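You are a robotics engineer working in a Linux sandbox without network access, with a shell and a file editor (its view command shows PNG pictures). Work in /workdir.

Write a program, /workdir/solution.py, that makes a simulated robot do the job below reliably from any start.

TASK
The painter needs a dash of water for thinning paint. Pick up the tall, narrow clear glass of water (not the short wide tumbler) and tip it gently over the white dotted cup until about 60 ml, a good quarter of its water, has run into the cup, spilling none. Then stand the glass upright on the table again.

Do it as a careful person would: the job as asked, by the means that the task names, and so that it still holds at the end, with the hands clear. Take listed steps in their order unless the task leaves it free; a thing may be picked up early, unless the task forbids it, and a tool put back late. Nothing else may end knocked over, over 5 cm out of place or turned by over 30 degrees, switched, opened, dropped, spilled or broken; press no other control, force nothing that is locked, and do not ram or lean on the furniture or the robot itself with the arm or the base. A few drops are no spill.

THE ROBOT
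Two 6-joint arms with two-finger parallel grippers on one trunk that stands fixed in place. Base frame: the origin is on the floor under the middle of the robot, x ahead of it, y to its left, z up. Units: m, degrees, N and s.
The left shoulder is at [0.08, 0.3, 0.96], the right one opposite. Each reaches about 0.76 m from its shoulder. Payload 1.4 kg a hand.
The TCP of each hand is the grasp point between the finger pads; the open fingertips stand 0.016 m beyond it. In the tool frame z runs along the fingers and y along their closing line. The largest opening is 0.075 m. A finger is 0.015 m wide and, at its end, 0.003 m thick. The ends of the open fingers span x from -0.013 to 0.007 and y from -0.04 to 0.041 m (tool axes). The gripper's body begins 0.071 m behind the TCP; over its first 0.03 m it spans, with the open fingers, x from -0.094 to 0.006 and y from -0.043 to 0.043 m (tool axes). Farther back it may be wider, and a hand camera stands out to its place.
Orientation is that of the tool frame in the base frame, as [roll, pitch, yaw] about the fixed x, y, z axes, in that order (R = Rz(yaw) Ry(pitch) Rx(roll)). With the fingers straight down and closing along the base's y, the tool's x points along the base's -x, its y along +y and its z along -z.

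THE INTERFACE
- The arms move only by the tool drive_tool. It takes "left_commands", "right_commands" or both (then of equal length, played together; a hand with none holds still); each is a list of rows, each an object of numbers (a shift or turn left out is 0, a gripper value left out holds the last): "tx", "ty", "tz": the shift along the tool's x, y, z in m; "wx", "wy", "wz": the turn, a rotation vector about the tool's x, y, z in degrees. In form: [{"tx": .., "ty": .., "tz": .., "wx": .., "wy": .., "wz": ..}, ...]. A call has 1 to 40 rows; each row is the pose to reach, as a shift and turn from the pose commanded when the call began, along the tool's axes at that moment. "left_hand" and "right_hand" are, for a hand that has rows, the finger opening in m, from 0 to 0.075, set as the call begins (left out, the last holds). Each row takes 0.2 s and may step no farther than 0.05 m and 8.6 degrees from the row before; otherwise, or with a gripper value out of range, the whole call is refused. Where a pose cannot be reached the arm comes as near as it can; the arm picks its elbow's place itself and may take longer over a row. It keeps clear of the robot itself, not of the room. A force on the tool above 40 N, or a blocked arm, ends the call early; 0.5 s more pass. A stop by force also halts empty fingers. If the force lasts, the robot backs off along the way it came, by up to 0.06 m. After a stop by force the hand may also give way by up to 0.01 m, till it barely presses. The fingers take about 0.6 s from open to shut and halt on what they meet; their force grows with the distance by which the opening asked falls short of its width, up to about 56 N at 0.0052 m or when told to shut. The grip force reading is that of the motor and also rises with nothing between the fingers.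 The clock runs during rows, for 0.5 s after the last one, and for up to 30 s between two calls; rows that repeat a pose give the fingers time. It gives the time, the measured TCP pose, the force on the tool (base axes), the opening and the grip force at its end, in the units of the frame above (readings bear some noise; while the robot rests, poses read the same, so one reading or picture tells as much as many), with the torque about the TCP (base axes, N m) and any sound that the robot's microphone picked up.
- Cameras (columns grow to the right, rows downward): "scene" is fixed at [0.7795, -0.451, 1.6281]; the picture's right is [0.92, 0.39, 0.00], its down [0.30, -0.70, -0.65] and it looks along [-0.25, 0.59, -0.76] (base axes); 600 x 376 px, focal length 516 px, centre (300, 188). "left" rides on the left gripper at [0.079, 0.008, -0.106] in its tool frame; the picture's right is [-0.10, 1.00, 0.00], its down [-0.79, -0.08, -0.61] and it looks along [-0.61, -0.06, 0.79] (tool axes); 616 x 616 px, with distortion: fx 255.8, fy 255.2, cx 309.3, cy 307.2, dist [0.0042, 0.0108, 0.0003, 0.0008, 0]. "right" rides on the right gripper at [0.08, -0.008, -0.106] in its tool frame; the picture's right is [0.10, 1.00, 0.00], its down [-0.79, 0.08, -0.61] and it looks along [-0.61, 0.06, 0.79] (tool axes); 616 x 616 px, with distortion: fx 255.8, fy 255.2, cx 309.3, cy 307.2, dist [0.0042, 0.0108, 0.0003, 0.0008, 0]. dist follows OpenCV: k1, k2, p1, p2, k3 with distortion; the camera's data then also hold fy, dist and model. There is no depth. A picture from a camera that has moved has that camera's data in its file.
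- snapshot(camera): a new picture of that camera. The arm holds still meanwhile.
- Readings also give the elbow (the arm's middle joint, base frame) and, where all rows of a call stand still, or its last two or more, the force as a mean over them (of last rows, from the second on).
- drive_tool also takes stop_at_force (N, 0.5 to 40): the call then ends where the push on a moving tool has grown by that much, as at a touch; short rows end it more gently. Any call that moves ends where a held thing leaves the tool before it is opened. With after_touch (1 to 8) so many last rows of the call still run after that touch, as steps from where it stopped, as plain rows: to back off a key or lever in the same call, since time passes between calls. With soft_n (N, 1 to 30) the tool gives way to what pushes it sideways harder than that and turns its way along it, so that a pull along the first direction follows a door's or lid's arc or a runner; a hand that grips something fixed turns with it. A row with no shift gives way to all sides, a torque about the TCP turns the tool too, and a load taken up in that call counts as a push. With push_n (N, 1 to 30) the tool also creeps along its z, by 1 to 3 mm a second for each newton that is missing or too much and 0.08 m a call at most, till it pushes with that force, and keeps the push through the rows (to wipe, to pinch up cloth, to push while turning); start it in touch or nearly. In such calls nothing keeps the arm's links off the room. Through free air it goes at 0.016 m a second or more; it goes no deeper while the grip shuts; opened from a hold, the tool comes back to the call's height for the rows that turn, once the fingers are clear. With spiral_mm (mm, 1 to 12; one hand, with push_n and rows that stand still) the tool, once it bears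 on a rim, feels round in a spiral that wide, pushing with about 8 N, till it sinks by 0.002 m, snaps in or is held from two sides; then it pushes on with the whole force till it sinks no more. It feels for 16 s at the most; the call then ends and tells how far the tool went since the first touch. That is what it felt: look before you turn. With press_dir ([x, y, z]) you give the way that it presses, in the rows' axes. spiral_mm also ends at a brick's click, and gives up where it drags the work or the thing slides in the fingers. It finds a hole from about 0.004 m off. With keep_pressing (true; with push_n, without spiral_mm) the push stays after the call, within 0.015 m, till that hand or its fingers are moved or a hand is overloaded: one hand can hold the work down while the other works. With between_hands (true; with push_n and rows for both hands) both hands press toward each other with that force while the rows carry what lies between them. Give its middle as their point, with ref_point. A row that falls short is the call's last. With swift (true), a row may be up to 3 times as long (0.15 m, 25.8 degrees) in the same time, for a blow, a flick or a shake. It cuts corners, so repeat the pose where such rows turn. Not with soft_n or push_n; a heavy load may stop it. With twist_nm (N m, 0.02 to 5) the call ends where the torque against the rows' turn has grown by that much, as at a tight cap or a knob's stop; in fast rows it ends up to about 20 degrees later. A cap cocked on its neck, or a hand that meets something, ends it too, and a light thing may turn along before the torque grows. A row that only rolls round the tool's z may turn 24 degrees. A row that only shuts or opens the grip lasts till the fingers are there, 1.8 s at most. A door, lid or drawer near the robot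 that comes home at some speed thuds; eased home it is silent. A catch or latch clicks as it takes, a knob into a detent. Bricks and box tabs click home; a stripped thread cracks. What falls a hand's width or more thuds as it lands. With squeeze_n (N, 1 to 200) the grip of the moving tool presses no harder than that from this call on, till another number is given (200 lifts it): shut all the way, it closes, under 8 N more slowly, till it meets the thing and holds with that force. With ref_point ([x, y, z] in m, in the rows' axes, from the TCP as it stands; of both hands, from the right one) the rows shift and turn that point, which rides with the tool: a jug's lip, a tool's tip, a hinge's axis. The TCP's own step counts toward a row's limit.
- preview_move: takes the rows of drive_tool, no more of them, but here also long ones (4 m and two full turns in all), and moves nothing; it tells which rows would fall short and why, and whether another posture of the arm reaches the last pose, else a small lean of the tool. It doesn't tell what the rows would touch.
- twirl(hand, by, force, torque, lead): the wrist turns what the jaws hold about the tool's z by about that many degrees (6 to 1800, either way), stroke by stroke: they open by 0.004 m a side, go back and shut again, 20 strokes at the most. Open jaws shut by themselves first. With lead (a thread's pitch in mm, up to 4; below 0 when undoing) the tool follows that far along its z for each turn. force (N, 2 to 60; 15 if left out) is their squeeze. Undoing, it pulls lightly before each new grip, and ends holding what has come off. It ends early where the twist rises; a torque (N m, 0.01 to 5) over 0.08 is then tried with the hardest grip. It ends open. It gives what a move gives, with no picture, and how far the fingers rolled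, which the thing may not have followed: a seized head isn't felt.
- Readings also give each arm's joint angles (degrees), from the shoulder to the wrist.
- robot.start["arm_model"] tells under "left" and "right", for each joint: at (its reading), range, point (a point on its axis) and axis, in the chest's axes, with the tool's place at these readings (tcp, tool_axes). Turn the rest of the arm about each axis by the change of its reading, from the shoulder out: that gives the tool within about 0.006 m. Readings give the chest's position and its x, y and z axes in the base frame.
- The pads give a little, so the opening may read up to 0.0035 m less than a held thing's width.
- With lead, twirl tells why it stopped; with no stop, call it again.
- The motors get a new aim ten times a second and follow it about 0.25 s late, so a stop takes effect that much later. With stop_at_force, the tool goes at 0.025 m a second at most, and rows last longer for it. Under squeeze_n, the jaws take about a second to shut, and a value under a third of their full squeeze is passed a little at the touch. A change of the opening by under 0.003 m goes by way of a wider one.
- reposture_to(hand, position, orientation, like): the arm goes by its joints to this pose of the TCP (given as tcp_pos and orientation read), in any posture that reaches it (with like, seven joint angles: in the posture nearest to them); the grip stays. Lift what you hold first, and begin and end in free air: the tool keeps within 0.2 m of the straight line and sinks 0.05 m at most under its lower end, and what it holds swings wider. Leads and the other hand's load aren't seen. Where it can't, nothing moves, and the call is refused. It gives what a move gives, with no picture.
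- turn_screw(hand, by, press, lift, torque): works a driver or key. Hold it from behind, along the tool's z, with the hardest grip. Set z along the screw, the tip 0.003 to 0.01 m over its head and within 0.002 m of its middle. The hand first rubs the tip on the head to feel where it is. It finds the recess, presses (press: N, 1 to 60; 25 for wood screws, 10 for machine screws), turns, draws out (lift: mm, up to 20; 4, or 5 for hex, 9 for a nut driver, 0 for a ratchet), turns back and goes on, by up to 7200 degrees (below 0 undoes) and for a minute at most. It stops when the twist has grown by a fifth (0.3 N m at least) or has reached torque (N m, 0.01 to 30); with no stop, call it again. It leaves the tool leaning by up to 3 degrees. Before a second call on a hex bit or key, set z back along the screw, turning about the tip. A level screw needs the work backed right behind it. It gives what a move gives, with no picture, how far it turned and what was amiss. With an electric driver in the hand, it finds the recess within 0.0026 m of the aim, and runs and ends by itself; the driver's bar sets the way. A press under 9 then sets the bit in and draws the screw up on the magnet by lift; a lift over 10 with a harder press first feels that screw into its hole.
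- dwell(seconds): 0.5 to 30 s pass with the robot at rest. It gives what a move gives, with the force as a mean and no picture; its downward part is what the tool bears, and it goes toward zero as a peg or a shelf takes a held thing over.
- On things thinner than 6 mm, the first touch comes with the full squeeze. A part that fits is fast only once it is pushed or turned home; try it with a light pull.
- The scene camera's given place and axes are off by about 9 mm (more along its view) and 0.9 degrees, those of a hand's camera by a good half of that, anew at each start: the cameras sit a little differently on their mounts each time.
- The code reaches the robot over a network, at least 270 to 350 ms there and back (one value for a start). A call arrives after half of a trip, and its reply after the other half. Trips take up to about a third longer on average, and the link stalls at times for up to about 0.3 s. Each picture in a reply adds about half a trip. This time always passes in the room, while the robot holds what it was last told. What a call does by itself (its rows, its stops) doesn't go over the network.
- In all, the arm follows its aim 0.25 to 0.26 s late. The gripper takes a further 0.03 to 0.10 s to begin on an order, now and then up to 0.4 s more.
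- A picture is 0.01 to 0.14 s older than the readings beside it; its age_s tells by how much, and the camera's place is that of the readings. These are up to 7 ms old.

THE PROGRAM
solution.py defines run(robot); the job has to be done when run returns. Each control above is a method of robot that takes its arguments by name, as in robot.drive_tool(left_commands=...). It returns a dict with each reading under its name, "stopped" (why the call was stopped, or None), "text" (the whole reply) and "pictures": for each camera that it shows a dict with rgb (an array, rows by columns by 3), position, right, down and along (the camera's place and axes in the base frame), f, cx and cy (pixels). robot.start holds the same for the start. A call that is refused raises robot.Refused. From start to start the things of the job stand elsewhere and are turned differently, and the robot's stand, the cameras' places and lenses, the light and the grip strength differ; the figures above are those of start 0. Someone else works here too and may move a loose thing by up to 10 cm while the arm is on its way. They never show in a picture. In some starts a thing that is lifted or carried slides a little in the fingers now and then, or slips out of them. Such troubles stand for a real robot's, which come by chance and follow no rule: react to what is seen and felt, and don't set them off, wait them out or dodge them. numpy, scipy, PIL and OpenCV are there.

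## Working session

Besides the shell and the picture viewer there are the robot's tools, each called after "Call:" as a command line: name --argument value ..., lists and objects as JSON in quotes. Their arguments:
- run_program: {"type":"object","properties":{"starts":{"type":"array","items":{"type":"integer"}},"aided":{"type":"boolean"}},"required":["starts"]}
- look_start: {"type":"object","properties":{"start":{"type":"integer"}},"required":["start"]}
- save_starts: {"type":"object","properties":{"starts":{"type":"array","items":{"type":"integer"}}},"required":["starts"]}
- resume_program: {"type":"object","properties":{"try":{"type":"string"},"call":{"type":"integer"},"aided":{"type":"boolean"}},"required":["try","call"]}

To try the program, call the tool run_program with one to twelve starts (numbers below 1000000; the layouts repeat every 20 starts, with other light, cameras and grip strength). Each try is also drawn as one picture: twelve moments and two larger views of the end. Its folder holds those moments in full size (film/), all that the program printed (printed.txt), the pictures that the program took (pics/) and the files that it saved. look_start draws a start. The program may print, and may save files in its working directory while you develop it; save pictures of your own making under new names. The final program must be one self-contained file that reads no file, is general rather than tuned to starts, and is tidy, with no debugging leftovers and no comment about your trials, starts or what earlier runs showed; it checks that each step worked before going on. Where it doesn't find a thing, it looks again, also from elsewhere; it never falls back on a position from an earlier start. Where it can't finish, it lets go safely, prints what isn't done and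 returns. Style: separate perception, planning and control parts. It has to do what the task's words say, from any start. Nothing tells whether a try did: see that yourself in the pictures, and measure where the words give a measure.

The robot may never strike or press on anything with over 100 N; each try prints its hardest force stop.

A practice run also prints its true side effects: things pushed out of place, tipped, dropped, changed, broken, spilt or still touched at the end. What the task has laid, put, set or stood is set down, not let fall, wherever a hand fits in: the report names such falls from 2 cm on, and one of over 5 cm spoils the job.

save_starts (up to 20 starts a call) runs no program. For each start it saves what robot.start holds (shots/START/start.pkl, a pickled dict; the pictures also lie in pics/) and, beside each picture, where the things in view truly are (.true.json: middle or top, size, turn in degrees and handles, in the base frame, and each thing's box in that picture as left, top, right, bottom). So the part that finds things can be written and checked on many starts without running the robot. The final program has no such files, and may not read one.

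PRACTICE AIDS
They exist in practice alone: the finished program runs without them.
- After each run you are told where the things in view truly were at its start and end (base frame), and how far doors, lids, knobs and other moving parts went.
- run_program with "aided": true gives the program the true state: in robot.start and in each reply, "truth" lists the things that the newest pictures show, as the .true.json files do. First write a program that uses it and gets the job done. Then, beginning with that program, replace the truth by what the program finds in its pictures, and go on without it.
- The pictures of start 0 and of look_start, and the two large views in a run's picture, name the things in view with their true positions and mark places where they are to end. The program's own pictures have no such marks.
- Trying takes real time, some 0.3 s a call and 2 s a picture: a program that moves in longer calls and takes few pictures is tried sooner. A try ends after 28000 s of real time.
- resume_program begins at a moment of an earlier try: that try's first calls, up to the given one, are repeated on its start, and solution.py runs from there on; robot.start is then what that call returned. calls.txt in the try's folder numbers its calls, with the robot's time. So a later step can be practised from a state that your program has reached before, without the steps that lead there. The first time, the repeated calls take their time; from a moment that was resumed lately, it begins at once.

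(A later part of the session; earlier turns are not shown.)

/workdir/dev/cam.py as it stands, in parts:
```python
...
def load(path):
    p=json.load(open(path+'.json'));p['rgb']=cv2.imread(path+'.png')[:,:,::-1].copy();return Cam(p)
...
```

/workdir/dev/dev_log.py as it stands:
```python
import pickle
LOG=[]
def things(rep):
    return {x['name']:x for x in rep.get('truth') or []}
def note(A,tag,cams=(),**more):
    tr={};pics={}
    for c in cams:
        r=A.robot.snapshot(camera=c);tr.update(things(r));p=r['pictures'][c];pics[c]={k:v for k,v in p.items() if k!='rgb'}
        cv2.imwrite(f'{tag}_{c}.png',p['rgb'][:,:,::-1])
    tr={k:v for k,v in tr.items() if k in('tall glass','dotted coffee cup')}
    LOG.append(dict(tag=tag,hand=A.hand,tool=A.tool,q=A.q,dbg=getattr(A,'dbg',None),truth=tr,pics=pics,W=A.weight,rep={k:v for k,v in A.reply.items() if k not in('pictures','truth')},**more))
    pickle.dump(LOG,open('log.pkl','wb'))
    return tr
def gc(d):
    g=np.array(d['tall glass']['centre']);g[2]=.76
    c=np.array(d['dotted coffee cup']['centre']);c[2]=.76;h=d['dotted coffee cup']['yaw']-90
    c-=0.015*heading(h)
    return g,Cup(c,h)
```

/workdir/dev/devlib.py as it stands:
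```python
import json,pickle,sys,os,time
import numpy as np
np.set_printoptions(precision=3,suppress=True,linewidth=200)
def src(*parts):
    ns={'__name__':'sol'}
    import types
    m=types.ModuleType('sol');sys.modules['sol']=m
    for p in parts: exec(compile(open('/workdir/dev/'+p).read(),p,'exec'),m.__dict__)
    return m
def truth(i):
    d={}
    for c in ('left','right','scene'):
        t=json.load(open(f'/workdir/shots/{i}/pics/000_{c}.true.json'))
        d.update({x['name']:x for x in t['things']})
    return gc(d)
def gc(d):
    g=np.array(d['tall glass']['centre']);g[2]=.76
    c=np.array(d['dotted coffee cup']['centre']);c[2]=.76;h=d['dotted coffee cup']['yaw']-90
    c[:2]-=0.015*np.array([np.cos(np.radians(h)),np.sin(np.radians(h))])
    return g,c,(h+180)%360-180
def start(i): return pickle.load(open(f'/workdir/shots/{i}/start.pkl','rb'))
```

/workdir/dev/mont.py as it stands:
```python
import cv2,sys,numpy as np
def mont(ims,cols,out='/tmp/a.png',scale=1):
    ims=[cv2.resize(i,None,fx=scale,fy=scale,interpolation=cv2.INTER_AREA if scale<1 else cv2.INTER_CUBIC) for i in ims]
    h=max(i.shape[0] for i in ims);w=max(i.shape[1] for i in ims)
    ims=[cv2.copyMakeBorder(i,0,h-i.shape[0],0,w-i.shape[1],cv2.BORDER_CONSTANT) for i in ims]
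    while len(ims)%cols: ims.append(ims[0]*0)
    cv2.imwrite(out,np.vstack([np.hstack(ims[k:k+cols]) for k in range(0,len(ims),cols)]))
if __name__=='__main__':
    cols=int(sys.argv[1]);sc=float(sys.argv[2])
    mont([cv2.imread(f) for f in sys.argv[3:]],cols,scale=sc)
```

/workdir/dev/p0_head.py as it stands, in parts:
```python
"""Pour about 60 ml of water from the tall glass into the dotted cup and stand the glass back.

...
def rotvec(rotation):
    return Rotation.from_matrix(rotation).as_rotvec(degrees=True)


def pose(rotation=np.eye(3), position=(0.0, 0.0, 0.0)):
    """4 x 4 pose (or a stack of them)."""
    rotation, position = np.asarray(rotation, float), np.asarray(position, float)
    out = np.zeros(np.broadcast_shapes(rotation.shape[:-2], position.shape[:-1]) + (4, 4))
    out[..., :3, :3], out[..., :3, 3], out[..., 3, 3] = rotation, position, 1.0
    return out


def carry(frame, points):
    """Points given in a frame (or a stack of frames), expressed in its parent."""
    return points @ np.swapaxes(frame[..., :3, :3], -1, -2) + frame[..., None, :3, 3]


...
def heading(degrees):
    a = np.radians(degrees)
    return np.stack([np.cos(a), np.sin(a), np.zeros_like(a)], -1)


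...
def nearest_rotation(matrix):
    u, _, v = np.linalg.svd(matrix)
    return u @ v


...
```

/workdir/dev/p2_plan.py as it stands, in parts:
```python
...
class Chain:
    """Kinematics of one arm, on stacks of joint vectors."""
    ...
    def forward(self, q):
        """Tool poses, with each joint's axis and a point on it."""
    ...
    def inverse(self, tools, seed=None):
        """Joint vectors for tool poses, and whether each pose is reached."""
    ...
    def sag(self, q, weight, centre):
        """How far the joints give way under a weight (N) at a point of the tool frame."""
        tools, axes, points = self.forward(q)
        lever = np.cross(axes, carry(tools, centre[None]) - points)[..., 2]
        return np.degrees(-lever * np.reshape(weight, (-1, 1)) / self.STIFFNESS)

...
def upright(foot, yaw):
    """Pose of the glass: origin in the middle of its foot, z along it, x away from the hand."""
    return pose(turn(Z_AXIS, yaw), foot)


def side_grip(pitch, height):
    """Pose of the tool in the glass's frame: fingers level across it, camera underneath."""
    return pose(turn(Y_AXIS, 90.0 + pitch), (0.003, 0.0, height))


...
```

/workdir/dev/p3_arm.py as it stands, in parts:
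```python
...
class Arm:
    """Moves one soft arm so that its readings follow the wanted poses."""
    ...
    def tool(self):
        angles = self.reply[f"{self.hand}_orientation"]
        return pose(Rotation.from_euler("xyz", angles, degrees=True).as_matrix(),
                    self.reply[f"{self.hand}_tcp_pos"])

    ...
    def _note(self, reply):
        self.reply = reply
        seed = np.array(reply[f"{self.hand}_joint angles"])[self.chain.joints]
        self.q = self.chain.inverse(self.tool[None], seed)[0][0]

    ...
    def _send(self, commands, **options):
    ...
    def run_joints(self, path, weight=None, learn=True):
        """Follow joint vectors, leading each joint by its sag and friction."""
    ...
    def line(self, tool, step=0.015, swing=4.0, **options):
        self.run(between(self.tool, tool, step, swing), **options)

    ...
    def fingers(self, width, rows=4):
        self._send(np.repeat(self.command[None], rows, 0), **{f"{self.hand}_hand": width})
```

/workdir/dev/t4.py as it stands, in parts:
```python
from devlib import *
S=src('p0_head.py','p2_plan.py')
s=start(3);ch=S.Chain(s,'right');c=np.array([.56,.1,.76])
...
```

```bash
cd /workdir/dev; cat > an1.py <<'E'
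from devlib import *
import glob
S=src('p0_head.py')
for d in sys.argv[1:]:
    L=pickle.load(open(d+'/log.pkl','rb'));print(d,L[0]['hand'],'pitch',round(np.degrees(np.arcsin(-L[0]['plan'][1][2,2]))),L[0]['plan'][2:])
    X=[l['X'] for l in L if 'X' in l];X=X[0] if X else None
    for l in L[1:]:
        if l['tag'] in('far','pre','near','away','t44'):continue
        g=l['truth'].get('tall glass');dq=l['q']-l['dbg']['qd']
        s=f"{l['tag']:5s} dq {dq.round(1)}"
        if l['tag']=='at': s+=f" q {l['q'].round()} g {g['centre']} {g['tilt']}"
        elif g and X is not None:
            G=l['tool']@np.linalg.inv(X);c=S.carry(G,np.array([[0,0,.075]]))[0]
            tilt=np.degrees(np.arccos(min(1,G[2,2])))
            s+=f" t-r {((np.array(g['centre'])-c)*1000).round()} tilt {tilt:.1f} true {g['tilt']} w {l['rep'][l['hand']+'_width']}"
        else: s+=f" g {g['centre']} {g['tilt']} w {l['rep'][l['hand']+'_width']}"
        print(' ',' '.join(s.split()).replace('. ',' '))
E
python3 an1.py ../runs/005*{21,26,35,38}; python3 an1.py ../runs/005*{24,29,31} | grep -E 'runs|grip|lift|t70|b0'; cd ../runs/005_start35; python3 ../../dev/mont.py 4 0.6 {t30,t55,t70,b0}_right.png {grip,t0,t55,b0}_scene.png
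```

```text
../runs/005_start21 right pitch 15 (np.float64(131.33844201500736), -90, 0.056)
  at dq [-0 -0.2 -0.2 0.8 0.1 -0.2] q [ 24 56 84 -30 53 -12.] g [0.594, 0.041, 0.835] 0
  grip dq [-0 -0.1 -0.3 0.7 -0.5 0.7] t-r [ 0 -0 1.] tilt 0.0 true 1 w 0.061
  lift dq [-0.2 0.5 -0.4 -0.3 -0.1 -0 ] t-r [-1 1 -3.] tilt 0.2 true 1 w 0.0608
  t0 dq [-0 -0.8 1.1 -0.7 -0.2 -0 ] t-r [-1 -1 -3.] tilt 0.4 true 2 w 0.0608
  t30 dq [ 0.1 1 -0.8 0.1 0.1 0.3] t-r [-2 1 -6.] tilt 29.7 true 31 w 0.0608
../runs/005_start26 right pitch 5 (np.float64(117.11911906545656), -90, 0.056)
  at dq [-0.2 -0.1 0.1 0.2 -0.7 0.2] q [ 33 65 73 -43 89 0.] g [0.652, 0.081, 0.835] 0
  grip dq [ 0.1 -0 -0 0.1 -0.3 0.7] g [0.653, 0.079, 0.836] 1 w 0.0611
../runs/005_start35 right pitch 20 (np.float64(118.81757252346853), -90, 0.056)
  at dq [-0.1 0.1 0.1 -0.2 -0.1 -0.4] q [ 10 43 109 -42 90 -0.] g [0.625, -0.195, 0.835] 0
  grip dq [-0.1 0.2 0.1 -0.2 0.2 -0.1] t-r [ 0 -0 0.] tilt 0.0 true 0 w 0.0607
  lift dq [-0.1 -0.9 -0.6 -2.9 0 -0 ] t-r [ -9 -3 -58.] tilt 4.4 true 1 w 0.0615
  t0 dq [-0.1 -1.5 -0.1 -1.7 0.7 0.1] t-r [ -6 -9 -58.] tilt 3.3 true 3 w 0.0615
  t30 dq [ 0.6 -0.3 -0.1 -1.7 -1.2 1 ] t-r [ -1 -28 -50.] tilt 29.2 true 30 w 0.0614
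  t55 dq [-0.1 0.7 0.4 0.9 -0.1 0.2] t-r [ 5 -48 -32.] tilt 54.7 true 56 w 0.0614
  t70 dq [0.1 0.3 0.5 0.2 0.4 0.4] t-r [ 9 -54 -19.] tilt 69.7 true 70 w 0.0614
  b0 dq [-0.3 -1 -0.8 -1.8 0.7 -2.1] t-r [-11 -12 -56.] tilt 4.6 true 7 w 0.0614
  back dq [ 0.4 -0.3 -1.2 -4.3 -1 0.5] t-r [-12 -1 -57.] tilt 5.9 true 2 w 0.0614
../runs/005_start38 left pitch 15 (np.float64(115.44444217356188), -90, 0.056)
  at dq [-0 0.2 0.1 0.3 -0.2 0.3] q [ 22 78 41 -13 90 0.] g [0.748, 0.027, 0.835] 0
  grip dq [-0 0.4 -0.6 0.7 -0.8 0.6] g [0.748, 0.03, 0.836] 2 w 0.0604
../runs/005_start24 left pitch 20 (np.float64(96.75782926930185), -90, 0.056)
  grip dq [ 0.2 -0.2 -0.1 0.8 0.2 0.5] t-r [0 0 0.] tilt 0.0 true 0 w 0.0617
  lift dq [ 0 0.4 -0.2 -0.2 0.1 0 ] t-r [-3 2 -5.] tilt 0.0 true 0 w 0.061
  t70 dq [-0.2 0 0.3 -0.6 -0.3 0.4] t-r [-1 2 -2.] tilt 70.5 true 70 w 0.0606
  b0 dq [-0.1 -0.2 0.3 0.5 -0.1 0.1] t-r [ 0 -0 -2.] tilt 0.6 true 1 w 0.0606
../runs/005_start29 right pitch 20 (np.float64(133.16546347971857), -90, 0.056)
  grip dq [-0 -0.2 -0.1 0.2 0.5 0.1] t-r [ 0 -0 1.] tilt 0.0 true 1 w 0.0614
  lift dq [-0.1 0.2 -0 -0.1 -0.2 0.2] t-r [-2 -0 -2.] tilt 0.3 true 1 w 0.0614
  t70 dq [-0 -0.3 0.2 -0.4 0.3 -0.1] t-r [-1 -6 8.] tilt 70.1 true 71 w 0.0611
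  b0 dq [-0 -0 0.1 0.9 -0.6 -0.5] t-r [-2 5 -3.] tilt 0.9 true 3 w 0.0611
../runs/005_start31 right pitch 20 (np.float64(81.28757078443697), -70, 0.056)
  grip dq [ 0.1 -0.2 -0.1 0.4 0.4 -0.1] t-r [ 0 -0 2.] tilt 0.0 true 4 w 0.0617
  lift dq [-0.1 -0 0.2 -0.5 0.3 -0 ] t-r [-2 2 -1.] tilt 0.4 true 4 w 0.0617
  t70 dq [-0 -0.2 0.4 -0.4 -0 -0.6] t-r [ 7 2 -12.] tilt 70.3 true 68 w 0.0617
  b0 dq [ 0 0.6 -0.4 -0.4 -0.1 0.2] t-r [ 2 3 -2.] tilt 0.3 true 3 w 0.0617
```

View /tmp/a.png

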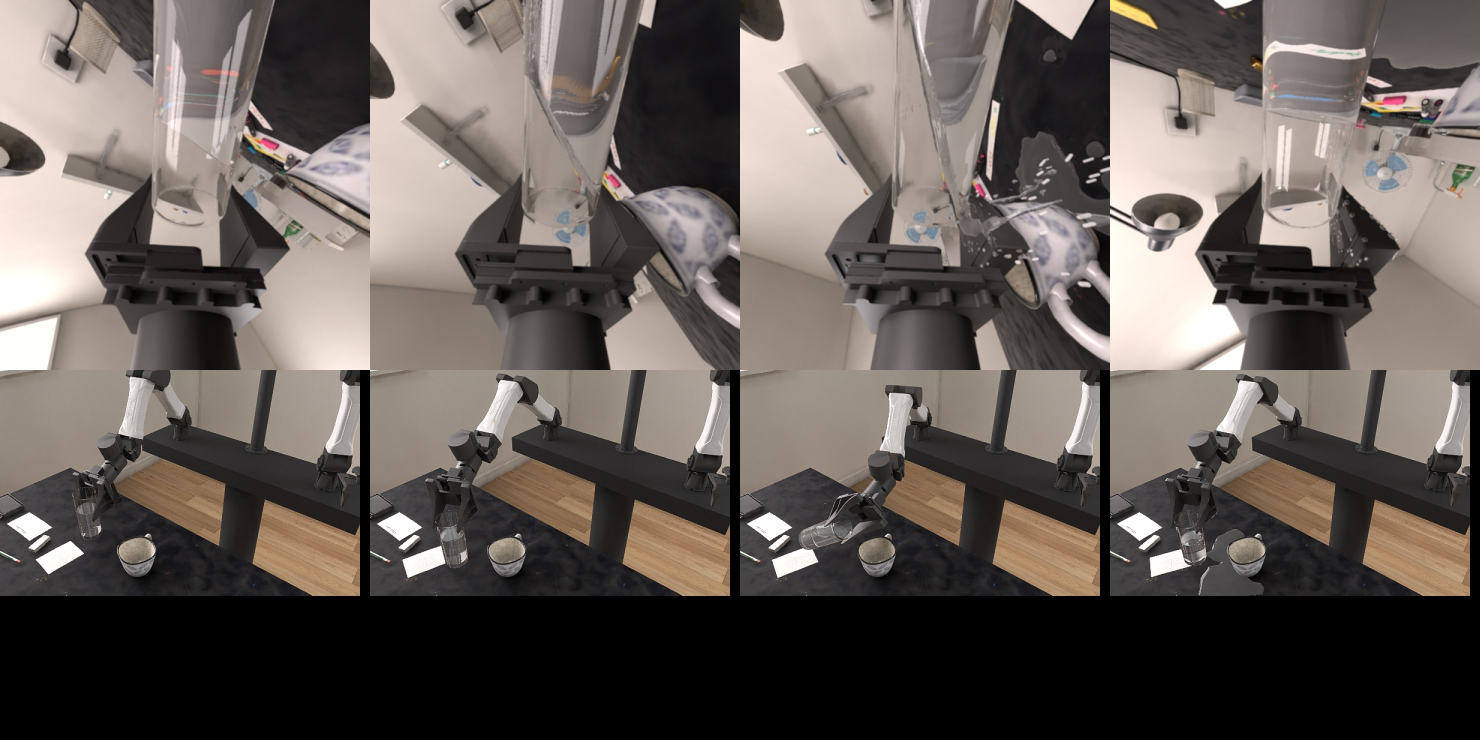

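```bash
cd /workdir/dev; cat > an2.py <<'E'
from devlib import *
import glob
S=src('p0_head.py','p2_plan.py')
for d in sorted(glob.glob('../runs/00[45]*')):
    L=pickle.load(open(d+'/log.pkl','rb'));ch=S.Chain(start(0),L[0]['hand'])
    out=[]
    for l in L[1:]:
        if l['W']==0: continue
        T=ch.forward(np.array([l['dbg']['qc'],l['q']]))[0]
        out.append(f"{l['tag']}:{np.linalg.norm(T[0,:3,3]-T[1,:3,3])*1000:.0f}/{np.linalg.norm(S.rotvec(T[0,:3,:3]@T[1,:3,:3].T)):.0f}")
    g=[l for l in L if l['tag']=='grip'][0];q=g['q'][None]
    sg=ch.sag(q,5.0,np.array([.02,0,0.005]));T=ch.forward(np.vstack([q,q-sg]))[0]
    print(d[-2:],' '.join(out),'| sag at grip',sg.round(1),np.linalg.norm(T[0,:3,3]-T[1,:3,3]).round(3))
E
python3 an2.py; tail -5 ../runs/005_start26/calls.txt; tail -4 ../runs/005_start21/calls.txt
```

```text
20 lift:85/11 t0:61/9 t30:88/12 t44:85/12 t55:59/10 t70:59/10 b0:54/8 back:76/10 | sag at grip [[-0.   2.5  1.6  6.3  0.  -0. ]] 0.073
22 lift:70/11 t0:48/9 t30:59/10 t44:53/9 t55:46/9 t70:41/8 b0:37/8 back:51/9 | sag at grip [[ 0.   2.   1.4  5.9 -0.   0. ]] 0.056
25 lift:64/10 t0:53/9 t30:68/11 t44:48/9 t55:47/9 t70:43/8 b0:48/8 back:57/9 | sag at grip [[ 0.   1.9  1.3  6.  -0.  -0. ]] 0.054
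21 lift:65/10 t0:60/9 t30:87/12 | sag at grip [[-0.   2.2  1.4  5.3  0.9 -0. ]] 0.054
24 lift:69/10 t0:47/8 t30:70/11 t44:71/12 t55:51/10 t70:51/10 b0:40/7 back:60/9 | sag at grip [[ 0.   2.   1.4  5.9  0.  -0. ]] 0.057
26  | sag at grip [[-0.   2.5  1.6  6.8  0.  -0. ]] 0.072
29 lift:65/10 t0:57/9 t30:80/12 t44:70/11 t55:51/9 t70:49/8 b0:51/8 back:56/10 | sag at grip [[-0.   1.9  1.3  6.  -0.   0. ]] 0.053
31 lift:61/10 t0:45/8 t30:38/6 t44:32/5 t55:29/5 t70:28/5 b0:53/9 back:44/8 | sag at grip [[-0.   1.8  1.3  5.9  0.3  0. ]] 0.051
35 lift:40/6 t0:20/4 t30:35/6 t44:48/8 t55:48/8 t70:49/8 b0:15/3 back:11/2 | sag at grip [[-0.   2.   1.3  6.  -0.   0. ]] 0.056
38  | sag at grip [[ 0.   2.6  1.7  6.3  0.  -0. ]] 0.074
14 21.2 s drive_tool
15 21.5 s snapshot
16 22.0 s snapshot
17 23.8 s drive_tool
18 26.0 s drive_tool
22 27.8 s snapshot
23 30.7 s drive_tool
24 31.1 s snapshot
25 34.1 s drive_tool
```

```bash
cd /workdir/dev; cat > e4.py <<'E'
def run(robot):
    np.set_printoptions(precision=1,suppress=True,linewidth=200)
    L=pickle.load(open('/workdir/runs/005_start38/log.pkl','rb')) if 0 else None
    A=Arm(robot,'left');A._note(robot.start);A.command=A.chain.forward(np.array([QC]))[0][0]
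    A.centre=np.array([.025,0,.005]);T0=A.tool;q0=A.q.copy()
    def rep(tag):
        qc=A.dbg['qc'];T=A.chain.forward(qc[None])[0][0]
        print(tag,'dev',((T[:3,3]-A.tool[:3,3])*1000),round(np.linalg.norm(T[:3,3]-A.tool[:3,3])*1000),round(np.linalg.norm(rotvec(T[:3,:3]@A.tool[:3,:3].T)),1),'dq',qc-A.q,'up',round((A.tool[2,3]-T0[2,3])*1000),A.reply['left_wrist_force'])
    A.FRICTION=np.zeros(6)
    for W in (4,5,5.3,5.6,5.9,6.2,6.5,6.8,7.1,7.4,7.7,8,8.5):
        try:
            A.run_joints(np.repeat(q0[None],3,0),weight=W,learn=False);rep(W)
        except Halt as e:
            print(W,e);rep('halt');break
E
python3 - <<'E'
import pickle
L=pickle.load(open('../runs/005_start38/log.pkl','rb'))
open('qc.py','w').write('QC=%r\n'%(L[-1]['dbg']['qc'].tolist(),))
E
cat p0_head.py p2_plan.py p3_arm.py dev_log.py qc.py e4.py > ../solution.py
```

```text
(no output)
```

Call:
resume_program --try "005_start38" --call 14

```text
start 38: the program ran to its end; ended at 23 s after 2 calls; force stops 0; side effects: brush jar is still touched; picture: runs/006_start38/film.png
truly, at the start (base frame, m): tall glass middle [0.747, 0.027, 0.835], turned -158.0 degrees; dotted coffee cup middle [0.596, 0.25, 0.798], turned -66.0 degrees; painting table top [0.87, 0.25, 0.76], turned -90.0 degrees; title card middle [0.725, -0.325, 0.762], its own corners [[0.685, -0.263, 0.76], [0.689, -0.39, 0.76], [0.765, -0.387, 0.76], [0.761, -0.26, 0.76]], 100% lying open; eraser middle [0.75, -0.22, 0.766], turned -164.0 degrees; daisy sketch card middle [0.74, -0.135, 0.762], its own corners [[0.691, -0.094, 0.76], [0.684, -0.167, 0.76], [0.789, -0.176, 0.76], [0.795, -0.103, 0.76]], 100% lying open; ink pad middle [0.76, -0.475, 0.768], turned -90.0 degrees; plum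 paint marker middle [0.794, 0.313, 0.767], turned -125.0 degrees; white paint marker middle [0.808, 0.299, 0.768], turned -155.0 degrees; plum marker cap middle [0.813, 0.357, 0.769], turned -126.0 degrees; white marker cap middle [0.825, 0.344, 0.769], turned -155.0 degrees; stained backing sheet middle [0.826, 0.28, 0.76], its own corners [[0.716, 0.385, 0.76], [0.694, 0.205, 0.761], [0.937, 0.175, 0.761], [0.959, 0.356, 0.76]], 100% lying open
truly, at the end (base frame, m): tall glass middle [0.748, 0.03, 0.836], turned -155.0 degrees; dotted coffee cup middle [0.596, 0.25, 0.798], turned -66.0 degrees; painting table top [0.87, 0.25, 0.76], turned -90.0 degrees; paper test strip middle [0.812, 0.069, 0.761], its own corners [[0.799, 0.148, 0.76], [0.804, -0.01, 0.76], [0.826, -0.009, 0.76], [0.82, 0.148, 0.76]], 100% lying open; orange paint marker middle [0.898, 0.056, 0.767], turned -123.0 degrees; pink paint marker middle [0.856, 0.161, 0.766], turned -110.0 degrees; daisy sketch card middle [0.74, -0.135, 0.762], its own corners [[0.691, -0.094, 0.76], [0.684, -0.167, 0.76], [0.789, -0.176, 0.76], [0.795, -0.103, 0.76]], 100% lying open; gold marker cap middle [0.902, -0.046, 0.768], turned -124.0 degrees; gold metallic marker middle [0.928, -0.006, 0.767], turned -124.0 degrees; pink marker cap middle [0.828, 0.211, 0.768], turned 147.0 degrees; green paint marker middle [0.969, 0.111, 0.767], turned -106.0 degrees; sky blue paint marker middle [0.992, 0.093, 0.767], turned -111.0 degrees; eraser middle [0.75, -0.22, 0.766], turned -164.0 degrees; white gel pen middle [1.013, 0.027, 0.766], turned -152.0 degrees; slate grey paint marker middle [1.005, 0.085, 0.767], turned -112.0 degrees; stained backing sheet middle [0.826, 0.28, 0.76], its own corners [[0.716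, 0.385, 0.76], [0.694, 0.205, 0.761], [0.937, 0.175, 0.761], [0.959, 0.356, 0.76]], 100% lying open
4 dev [12.8 -5.4 53.9] 56 8.1 dq [ 0.1 -1.8 -1.4 -4.8  0.1 -0.1] up 3 [-7.2, 2.8, -1.7]
5 the left arm was stopped: stopped in row 3 (left hand): the arm was blocked; the commanded pose is now the measured one
halt dev [16.  -5.9 70.9] 73 10.7 dq [-0.  -2.6 -1.3 -6.7  0.1 -0.2] up 0 [2.8, -0.7, 0.7]
```

```bash
cd /workdir/dev; cat > e4.py <<'E'
def run(robot):
    np.set_printoptions(precision=1,suppress=True,linewidth=200)
    A=Arm(robot,'left');A._note(robot.start);A.command=A.chain.forward(np.array([QC]))[0][0]
    A.centre=np.array([.025,0,.005]);T0=A.tool;q0=A.q.copy()
    def rep(tag):
        T=A.command
        print(tag,'t',A.reply['clock'],'dev',round(np.linalg.norm(T[:3,3]-A.tool[:3,3])*1000),round(np.linalg.norm(rotvec(T[:3,:3]@A.tool[:3,:3].T)),1),'up',round((A.tool[2,3]-T0[2,3])*1000),A.reply['left_wrist_force'])
    def cmd(z,W):
        q=A.chain.inverse((pose(position=(0,0,z))@T0)[None],q0)[0]
        return A.chain.forward(q-A.chain.sag(q,W,A.centre))[0][0]
    try:
        A._send(np.array([cmd(0,W) for W in (1.5,3,4.5)]+[cmd(z,6) for z in (.01,.02,.03,.04)]+[cmd(.04,4.2)]));rep('lift')
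        for W in (4.2,4.6,5,5.4,5.8,6.2,6.6,7,7.4):
            A._send(np.array([cmd(.04,W)]*5));rep(W)
    except Halt as e:
        print(e);rep('halt')
E
cat p0_head.py p2_plan.py p3_arm.py dev_log.py qc.py e4.py > ../solution.py
```

```text
(no output)
```

Call:
resume_program --try "005_start38" --call 14

```text
start 38: the program ran to its end; ended at 23 s after 1 calls; force stops 0; side effects: brush jar is still touched; picture: runs/007_start38/film.png
truly, at the start (base frame, m): tall glass middle [0.747, 0.027, 0.835], turned -158.0 degrees; dotted coffee cup middle [0.596, 0.25, 0.798], turned -66.0 degrees; painting table top [0.87, 0.25, 0.76], turned -90.0 degrees; title card middle [0.725, -0.325, 0.762], its own corners [[0.685, -0.263, 0.76], [0.689, -0.39, 0.76], [0.765, -0.387, 0.76], [0.761, -0.26, 0.76]], 100% lying open; eraser middle [0.75, -0.22, 0.766], turned -164.0 degrees; daisy sketch card middle [0.74, -0.135, 0.762], its own corners [[0.691, -0.094, 0.76], [0.684, -0.167, 0.76], [0.789, -0.176, 0.76], [0.795, -0.103, 0.76]], 100% lying open; ink pad middle [0.76, -0.475, 0.768], turned -90.0 degrees; plum paint marker middle [0.794, 0.313, 0.767], turned -125.0 degrees; white paint marker middle [0.808, 0.299, 0.768], turned -155.0 degrees; plum marker cap middle [0.813, 0.357, 0.769], turned -126.0 degrees; white marker cap middle [0.825, 0.344, 0.769], turned -155.0 degrees; stained backing sheet middle [0.826, 0.28, 0.76], its own corners [[0.716, 0.385, 0.76], [0.694, 0.205, 0.761], [0.937, 0.175, 0.761], [0.959, 0.356, 0.76]], 100% lying open
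truly, at the end (base frame, m): tall glass middle [0.736, 0.034, 0.837], turned -155.0 degrees; dotted coffee cup middle [0.596, 0.25, 0.798], turned -66.0 degrees; painting table top [0.87, 0.25, 0.76], turned -90.0 degrees; paper test strip middle [0.812, 0.069, 0.761], its own corners [[0.799, 0.148, 0.76], [0.804, -0.01, 0.76], [0.826, -0.009, 0.76], [0.82, 0.148, 0.76]], 100% lying open; orange paint marker middle [0.898, 0.056, 0.767], turned -123.0 degrees; yellow paint marker middle [0.893, 0.106, 0.767], turned -123.0 degrees; pink paint marker middle [0.856, 0.161, 0.766], turned -110.0 degrees; daisy sketch card middle [0.74, -0.135, 0.762], its own corners [[0.691, -0.094, 0.76], [0.684, -0.167, 0.76], [0.789, -0.176, 0.76], [0.795, -0.103, 0.76]], 100% lying open; gold marker cap middle [0.902, -0.046, 0.768], turned -124.0 degrees; gold metallic marker middle [0.928, -0.006, 0.767], turned -124.0 degrees; pink marker cap middle [0.828, 0.211, 0.768], turned 147.0 degrees; orange marker cap middle [0.924, 0.097, 0.767], turned -123.0 degrees; red paint marker middle [0.925, 0.125, 0.767], turned -126.0 degrees; yellow marker cap middle [0.92, 0.146, 0.767], turned -123.0 degrees; green paint marker middle [0.969, 0.111, 0.767], turned -106.0 degrees; red marker cap middle [0.952, 0.165, 0.767], turned -126.0 degrees
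the left arm was stopped: stopped in row 8 (left hand): the arm was blocked; the commanded pose is now the measured one
halt t 22.8 dev 102 14.6 up 1 [1.1, -0.1, -0.3]
```

```bash
cd /workdir/dev; cat > e5.py <<'E'
def run(robot):
    np.set_printoptions(precision=1,suppress=True,linewidth=200)
    A=Arm(robot,'left');A._note(robot.start);A.command=A.chain.forward(np.array([QC]))[0][0]
    A.centre=np.array([.025,0,.005]);A.weight=5.0
    f=open('out.txt','w')
    def rep(tag,t0):
        T=A.command
        print(tag,'dt',round(A.reply['clock']-t0,1),'dev',round(np.linalg.norm(T[:3,3]-A.tool[:3,3])*1000),round(np.linalg.norm(rotvec(T[:3,:3]@A.tool[:3,:3].T)),1),'dq',(A.dbg['qc']-A.q)[1:4],'F',A.reply['left_wrist_force'],file=f)
    def T(r,z,p=15):
        return upright(np.array([.06,.3,.76+z])+r*heading(-38.),-38.)@side_grip(p,0.085)
    def go(tag,fn):
        t0=A.reply['clock']
        try: fn();rep(tag,t0)
        except Halt as e:
            print(tag,'BLOCKED',str(e)[25:45],'dt',round(A.reply['clock']-t0,1),file=f);A.command=A.reply and A.tool
            q=A.q-A.chain.sag(A.q[None],4.0,A.centre)[0];A.command=A.chain.forward(q[None])[0][0]
    go('up',lambda:A.line(T(.55,.16)))
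    for r in (.58,.62,.65,.68,.70,.72):
        go(f'{r} out',lambda:A.line(T(r,.16)))
        go(f'{r} down',lambda:A.line(T(r,.14),step=.005))
        go(f'{r} still',lambda:A.fingers(0.0))
        go(f'{r} up',lambda:A.line(T(r,.16),step=.005))
        go(f'{r} still',lambda:A.fingers(0.0))
    f.close();print(open('out.txt').read())
E
python3 - <<'E'
import pickle
L=pickle.load(open('../runs/005_start24/log.pkl','rb'))
l=[l for l in L if l['tag']=='lift'][0];print(l['rep']['clock'])
open('qc.py','w').write('QC=%r\n'%(l['dbg']['qc'].tolist(),))
E
sed -n 14,20p ../runs/005_start24/calls.txt;sed -n 13,20p ../runs/005_start38/calls.txt
cat p0_head.py p2_plan.py p3_arm.py dev_log.py qc.py e5.py > ../solution.py
```

```text
26.6
14 22.0 s drive_tool
15 22.4 s snapshot
16 23.0 s snapshot
17 24.9 s drive_tool
18 26.6 s drive_tool
19 27.0 s snapshot
20 30.4 s drive_tool
13 17.8 s snapshot
14 19.9 s drive_tool
15 20.2 s snapshot
16 20.7 s snapshot
17 22.5 s drive_tool
18 24.6 s drive_tool
```

Call:
resume_program --try "005_start24" --call 18

```text
start 24: the program ran to its end; ended at 86 s after 31 calls; force stops 0; side effects: brush jar is still touched; picture: runs/008_start24/film.png
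truly, at the start (base frame, m): tall glass middle [0.551, -0.029, 0.835], turned -97.0 degrees; dotted coffee cup middle [0.609, 0.207, 0.798], turned 19.0 degrees; painting table top [0.82, 0.2, 0.76], turned -90.0 degrees; title card middle [0.675, -0.375, 0.762], its own corners [[0.635, -0.313, 0.76], [0.639, -0.44, 0.76], [0.715, -0.437, 0.76], [0.711, -0.31, 0.76]], 100% lying open; eraser middle [0.7, -0.27, 0.766], turned -164.0 degrees; daisy sketch card middle [0.69, -0.185, 0.762], its own corners [[0.641, -0.144, 0.76], [0.634, -0.217, 0.76], [0.739, -0.226, 0.76], [0.745, -0.153, 0.76]], 100% lying open; plum paint marker middle [0.744, 0.263, 0.767], turned -125.0 degrees; white paint marker middle [0.758, 0.249, 0.768], turned -155.0 degrees; plum marker cap middle [0.763, 0.307, 0.769], turned -126.0 degrees; ink pad middle [0.71, -0.525, 0.768], turned -90.0 degrees; white marker cap middle [0.775, 0.294, 0.769], turned -155.0 degrees; blank watercolour card middle [0.7, 0.535, 0.761], its own corners [[0.645, 0.568, 0.76], [0.65, 0.495, 0.76], [0.755, 0.502, 0.76], [0.75, 0.576, 0.76]], 100% lying open; stained backing sheet middle [0.776, 0.23, 0.76], its own corners [[0.666, 0.335, 0.76], [0.644, 0.155, 0.761], [0.887, 0.125, 0.761], [0.909, 0.306, 0.76]], 100% lying open; drawing pencil middle [0.79, -0.33, 0.764], turned -78.0 degrees; dark blue marker cap middle [0.792, 0.378, 0.767], turned -37.0 degrees; pink marker cap middle [0.778, 0.161, 0.768], turned 147.0 degrees
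truly, at the end (base frame, m): tall glass middle [0.627, -0.142, 0.988], turned -95.0 degrees; dotted coffee cup middle [0.609, 0.207, 0.798], turned 19.0 degrees; painting table top [0.82, 0.2, 0.76], turned -90.0 degrees; daisy sketch card middle [0.69, -0.185, 0.762], its own corners [[0.641, -0.144, 0.76], [0.634, -0.217, 0.76], [0.739, -0.226, 0.76], [0.745, -0.153, 0.76]], 100% lying open; eraser middle [0.7, -0.27, 0.766], turned -164.0 degrees; paper test strip middle [0.762, 0.019, 0.761], its own corners [[0.749, 0.098, 0.76], [0.754, -0.06, 0.76], [0.776, -0.059, 0.76], [0.77, 0.098, 0.76]], 100% lying open; gold marker cap middle [0.852, -0.096, 0.768], turned -124.0 degrees; title card middle [0.675, -0.375, 0.762], its own corners [[0.635, -0.313, 0.76], [0.639, -0.44, 0.76], [0.715, -0.437, 0.76], [0.711, -0.31, 0.76]], 100% lying open; drawing pencil middle [0.79, -0.33, 0.764], turned -78.0 degrees; orange paint marker middle [0.848, 0.006, 0.767], turned -123.0 degrees; gold metallic marker middle [0.878, -0.056, 0.767], turned -124.0 degrees; yellow paint marker middle [0.843, 0.056, 0.767], turned -123.0 degrees; pink paint marker middle [0.806, 0.111, 0.766], turned -110.0 degrees; orange marker cap middle [0.874, 0.047, 0.767], turned -123.0 degrees; red paint marker middle [0.875, 0.075, 0.767], turned -126.0 degrees; pink marker cap middle [0.778, 0.161, 0.768], turned 147.0 degrees
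up dt 2.9 dev 59 9.9 dq [-2.9 -0.9 -6. ] F [4.4, -2.1, -7.0]
0.58 out dt 1.5 dev 57 9.1 dq [-1.1 -2.8 -5.2] F [-6.3, 6.2, -6.3]
0.58 down dt 1.7 dev 50 9.0 dq [-1.  -1.6 -6.5] F [0.6, -0.1, -5.1]
0.58 still dt 1.8 dev 51 9.1 dq [-1.1 -1.5 -6.6] F [-0.1, 0.0, -2.4]
0.58 up dt 1.8 dev 70 10.2 dq [-2.6 -3.1 -4.5] F [1.0, 0.0, -8.1]
0.58 still dt 1.7 dev 70 10.2 dq [-2.6 -3.  -4.6] F [0.0, -0.3, -8.3]
0.62 out dt 1.5 dev 58 9.2 dq [-1.4 -2.5 -5.3] F [-5.5, 4.4, -5.0]
0.62 down dt 1.7 dev 54 9.4 dq [-1.2 -1.7 -6.5] F [4.3, -2.7, -2.2]
0.62 still dt 1.8 dev 54 9.4 dq [-1.2 -1.7 -6.4] F [-0.3, 0.2, -2.0]
0.62 up dt 1.6 dev 78 11.3 dq [-3.4 -2.3 -5.7] F [-7.4, 4.2, -8.4]
0.62 still dt 1.7 dev 75 11.1 dq [-3.3 -1.9 -5.8] F [0.5, -0.3, -6.4]
0.65 out dt 1.4 dev 53 8.7 dq [-0.9 -2.5 -5.3] F [-7.7, 5.2, -5.7]
0.65 down dt 2.2 dev 52 9.3 dq [-1.6 -0.6 -7.2] F [0.3, -0.8, -2.6]
0.65 still dt 1.7 dev 53 9.4 dq [-1.6 -0.6 -7.2] F [-0.5, -0.3, -2.3]
0.65 up dt 1.7 dev 80 11.4 dq [-3.2 -2.7 -5.5] F [-0.4, -0.4, -8.3]
0.65 still BLOCKED  stopped in row 4 (l dt 2.2
0.68 out dt 1.9 dev 64 9.2 dq [-2.  -2.5 -4.7] F [-11.9, 9.5, -7.8]
0.68 down dt 1.7 dev 58 9.3 dq [-1.9 -1.2 -6.2] F [1.6, -1.0, -1.1]
0.68 still dt 1.7 dev 59 9.3 dq [-1.9 -1.3 -6.1] F [-0.3, 0.0, -2.5]
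0.68 up dt 1.7 dev 92 11.8 dq [-4.1 -3.1 -4.6] F [-7.0, 5.0, -8.3]
0.68 still BLOCKED  stopped in row 4 (l dt 2.1
0.7 out dt 2.0 dev 67 9.9 dq [-1.8 -2.7 -5.4] F [0.1, 0.8, -3.9]
0.7 down dt 2.3 dev 61 9.3 dq [-2.  -1.4 -5.8] F [-6.5, 5.9, -3.4]
0.7 still dt 1.7 dev 60 9.3 dq [-2.  -1.4 -5.9] F [-0.4, 1.6, -2.6]
0.7 up dt 1.7 dev 86 11.3 dq [-3.6 -2.8 -4.9] F [-4.7, 4.1, -9.3]
0.7 still BLOCKED  stopped in row 4 (l dt 2.4
0.72 out dt 1.7 dev 64 9.3 dq [-2.4 -1.5 -5.5] F [-18.2, 13.4, -8.2]
0.72 down BLOCKED  stopped in row 5 (l dt 2.4
0.72 still dt 1.7 dev 53 7.7 dq [ -6.   -2.7 -11.7] F [1.4, -2.0, -2.6]
0.72 up dt 4.0 dev 82 10.7 dq [-2.7 -3.9 -4.2] F [-9.0, 6.7, -8.2]
0.72 still dt 1.8 dev 81 10.6 dq [-2.4 -4.2 -4. ] F [-3.6, 2.7, -7.5]
```

```bash
cd /workdir/dev; cat > data.py <<'E'
from devlib import *
import glob,cv2
def runs(pats=('004_*','005_*')):
    out=[]
    for p in pats:
        for d in sorted(glob.glob('/workdir/runs/'+p)):
            if os.path.exists(d+'/log.pkl'): out.append((d,pickle.load(open(d+'/log.pkl','rb'))))
    return out
def pic(d,l,cam=None):
    cam=cam or l['hand'];p=dict(l['pics'][cam]);p['rgb']=cv2.imread(f"{d}/{l['tag']}_{cam}.png")[:,:,::-1].copy();return p
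def tag(L,t): 
    r=[l for l in L if l['tag']==t];return r[0] if r else None
E
python3 - <<'E'
from data import *;from mont import *
ims=[]
for d,L in runs():
    p=pic(d,tag(L,'pre'));im=p['rgb'][90:400,225:400,::-1].copy();cv2.putText(im,d[-2:],(5,20),0,0.6,(0,255,255),1);ims.append(im)
mont(ims,5,scale=1.7)
E
```

```text
(no output)
```

View /tmp/a.png

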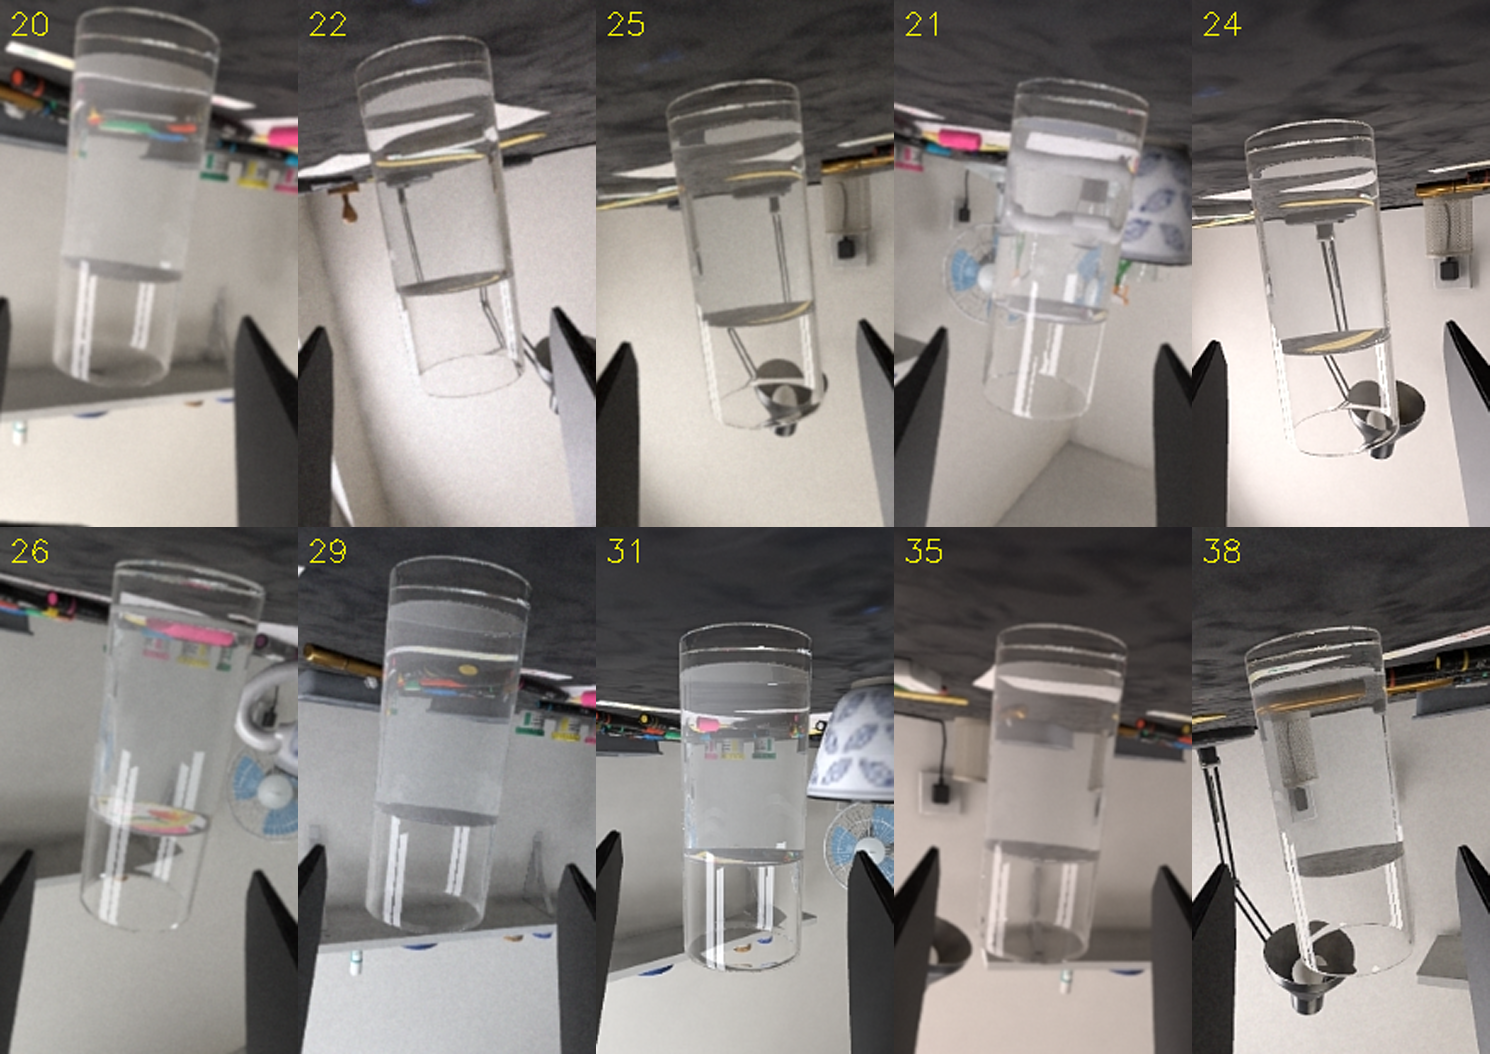

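```bash
cd /workdir/dev; cat > p1a_pic.py <<'E'
# ---------------------------------------------------------------- perception

class Picture:
    """A camera picture that projects points and tells how well curves lie on its edges."""

    BINS = 16
    ANY, STEP, LINE = range(3)

    def __init__(self, data):
        self.rgb = np.asarray(data["rgb"], np.float32)
        axes = nearest_rotation(np.array([data["right"], data["down"], data["along"]]).T)
        self.frame = pose(axes, data["position"])
        self.focal = np.array([data["f"], data.get("fy", data["f"])])
        self.centre = np.array([data["cx"], data["cy"]])
        self.dist = np.array(data.get("dist", np.zeros(5)))
        self.grey = self.rgb.mean(2)
        self.edges = self._edge_maps()

    def _edge_maps(self):
        """For each direction: any edge, a step to lighter and a light line, each in -1 to 1."""
        y, x = np.mgrid[-6:7, -6:7].astype(np.float32)
        steps, lines = [], []
        for angle in np.arange(self.BINS) * np.pi / self.BINS:
            across = x * np.cos(angle) + y * np.sin(angle)
            along = y * np.cos(angle) - x * np.sin(angle)
            bell = np.exp(-across ** 2 / 2.4 - along ** 2 / 10)
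            odd, even = across * bell, (1 - across ** 2 / 1.2) * bell
            even -= bell * even.sum() / bell.sum()
            steps.append(cv2.filter2D(self.grey, -1, odd / np.abs(odd).sum()))
            lines.append(cv2.filter2D(self.grey, -1, even / np.abs(even).sum()))
        steps, lines = np.float32(steps), np.float32(lines)
        size = np.hypot(steps, lines)
        strongest = size.max(0)
        scale = cv2.dilate(strongest, np.ones((5, 5))) + 2 * np.median(strongest) + 0.2
        return np.array([size - np.roll(size, self.BINS // 2, 0), steps, lines]) / scale

    @property
    def position(self):
        return self.frame[:3, 3]

    def project(self, points):
        seen = (points - self.position) @ self.frame[:3, :3]
        flat = seen[..., :2] / np.maximum(seen[..., 2:], 1e-3)
        if self.dist.any():
            k1, k2, p1, p2, k3 = self.dist
            x, y = flat[..., 0], flat[..., 1]
            r = np.minimum(x * x + y * y, 9)
            flat = flat * (1 + r * (k1 + r * (k2 + r * k3)))[..., None] + np.stack(
                [2 * p1 * x * y + p2 * (r + 2 * x * x), 2 * p2 * x * y + p1 * (r + 2 * y * y)], -1)
        return flat * self.focal + self.centre

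    def sample(self, image, pixels, layer=0):
        """Values of an image (or of one layer of a stack) at pixels; 0 outside."""
        rows, columns = self.grey.shape
        x, y = pixels[..., 0], pixels[..., 1]
        inside = (x >= 0) & (x <= columns - 1) & (y >= 0) & (y <= rows - 1)
        x, y = np.float32(np.where(inside, x, -9)), np.float32(np.where(inside, y, 0) + layer * rows)
        values = cv2.remap(image.reshape(-1, columns), x.reshape(-1, x.shape[-1]),
                           y.reshape(-1, y.shape[-1]), cv2.INTER_LINEAR)
        return values.reshape(x.shape)

    def along(self, curves, kind=ANY, pixels=False):
        """Edge strength on each piece of curves (..., points, 3).

        A STEP counts positive where the picture is lighter on the right of the way.
        """
        uv = curves if pixels else self.project(curves)
        way = np.diff(uv, axis=-2)
        normal = np.rint(np.arctan2(way[..., 0], -way[..., 1]) * self.BINS / np.pi).astype(int)
        values = self.sample(self.edges[kind], uv[..., :-1, :] + way / 2, normal % self.BINS)
        return values * (1 - 2 * (normal // self.BINS % 2)) if kind == self.STEP else values

    def hide(self, polygons):
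        """Ignore the edges inside polygons of pixels."""
        mask = np.ones(self.grey.shape, np.float32)
        for polygon in polygons:
            corners = [np.rint(polygon).astype(np.int32)]
            cv2.fillPoly(mask, corners, 0)
            cv2.polylines(mask, corners, True, 0, 7)
        self.edges *= mask


def climb(score, guess, spread, rounds=12, count=300):
    """Maximise score(stack of vectors) near a guess by sampling ever closer round the best."""
    random = np.random.default_rng(0)
    best, shape = np.array(guess, float), np.diag(np.array(spread, float) ** 2)
    for _ in range(rounds):
        tries = np.vstack([best, random.multivariate_normal(best, shape, count, method="eigh")])
        values = score(tries)
        elite = tries[np.argsort(-values)[:count // 15]]
        away = elite - elite[0]
        best, shape = elite[0], 0.25 * shape + 0.5 * away.T @ away / len(away)
    return best, values.max()


E
python3 - <<'E'
from data import *;from mont import *
ims=[]
R=runs()
for d,L in [R[0],R[8],R[1],R[4]]:
  for t in ('far','grip'):
    p=pic(d,tag(L,t));im=p['rgb'][240:540,90:540,::-1].copy();im=(255*(im/255.)**0.55).astype(np.uint8)
    cv2.putText(im,d[-2:],(5,20),0,0.6,(0,255,255),1);ims.append(im)
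ims=[ims[0],ims[1],ims[6],ims[7]]
mont(ims,2,scale=1.7)
E
```

```text
(no output)
```

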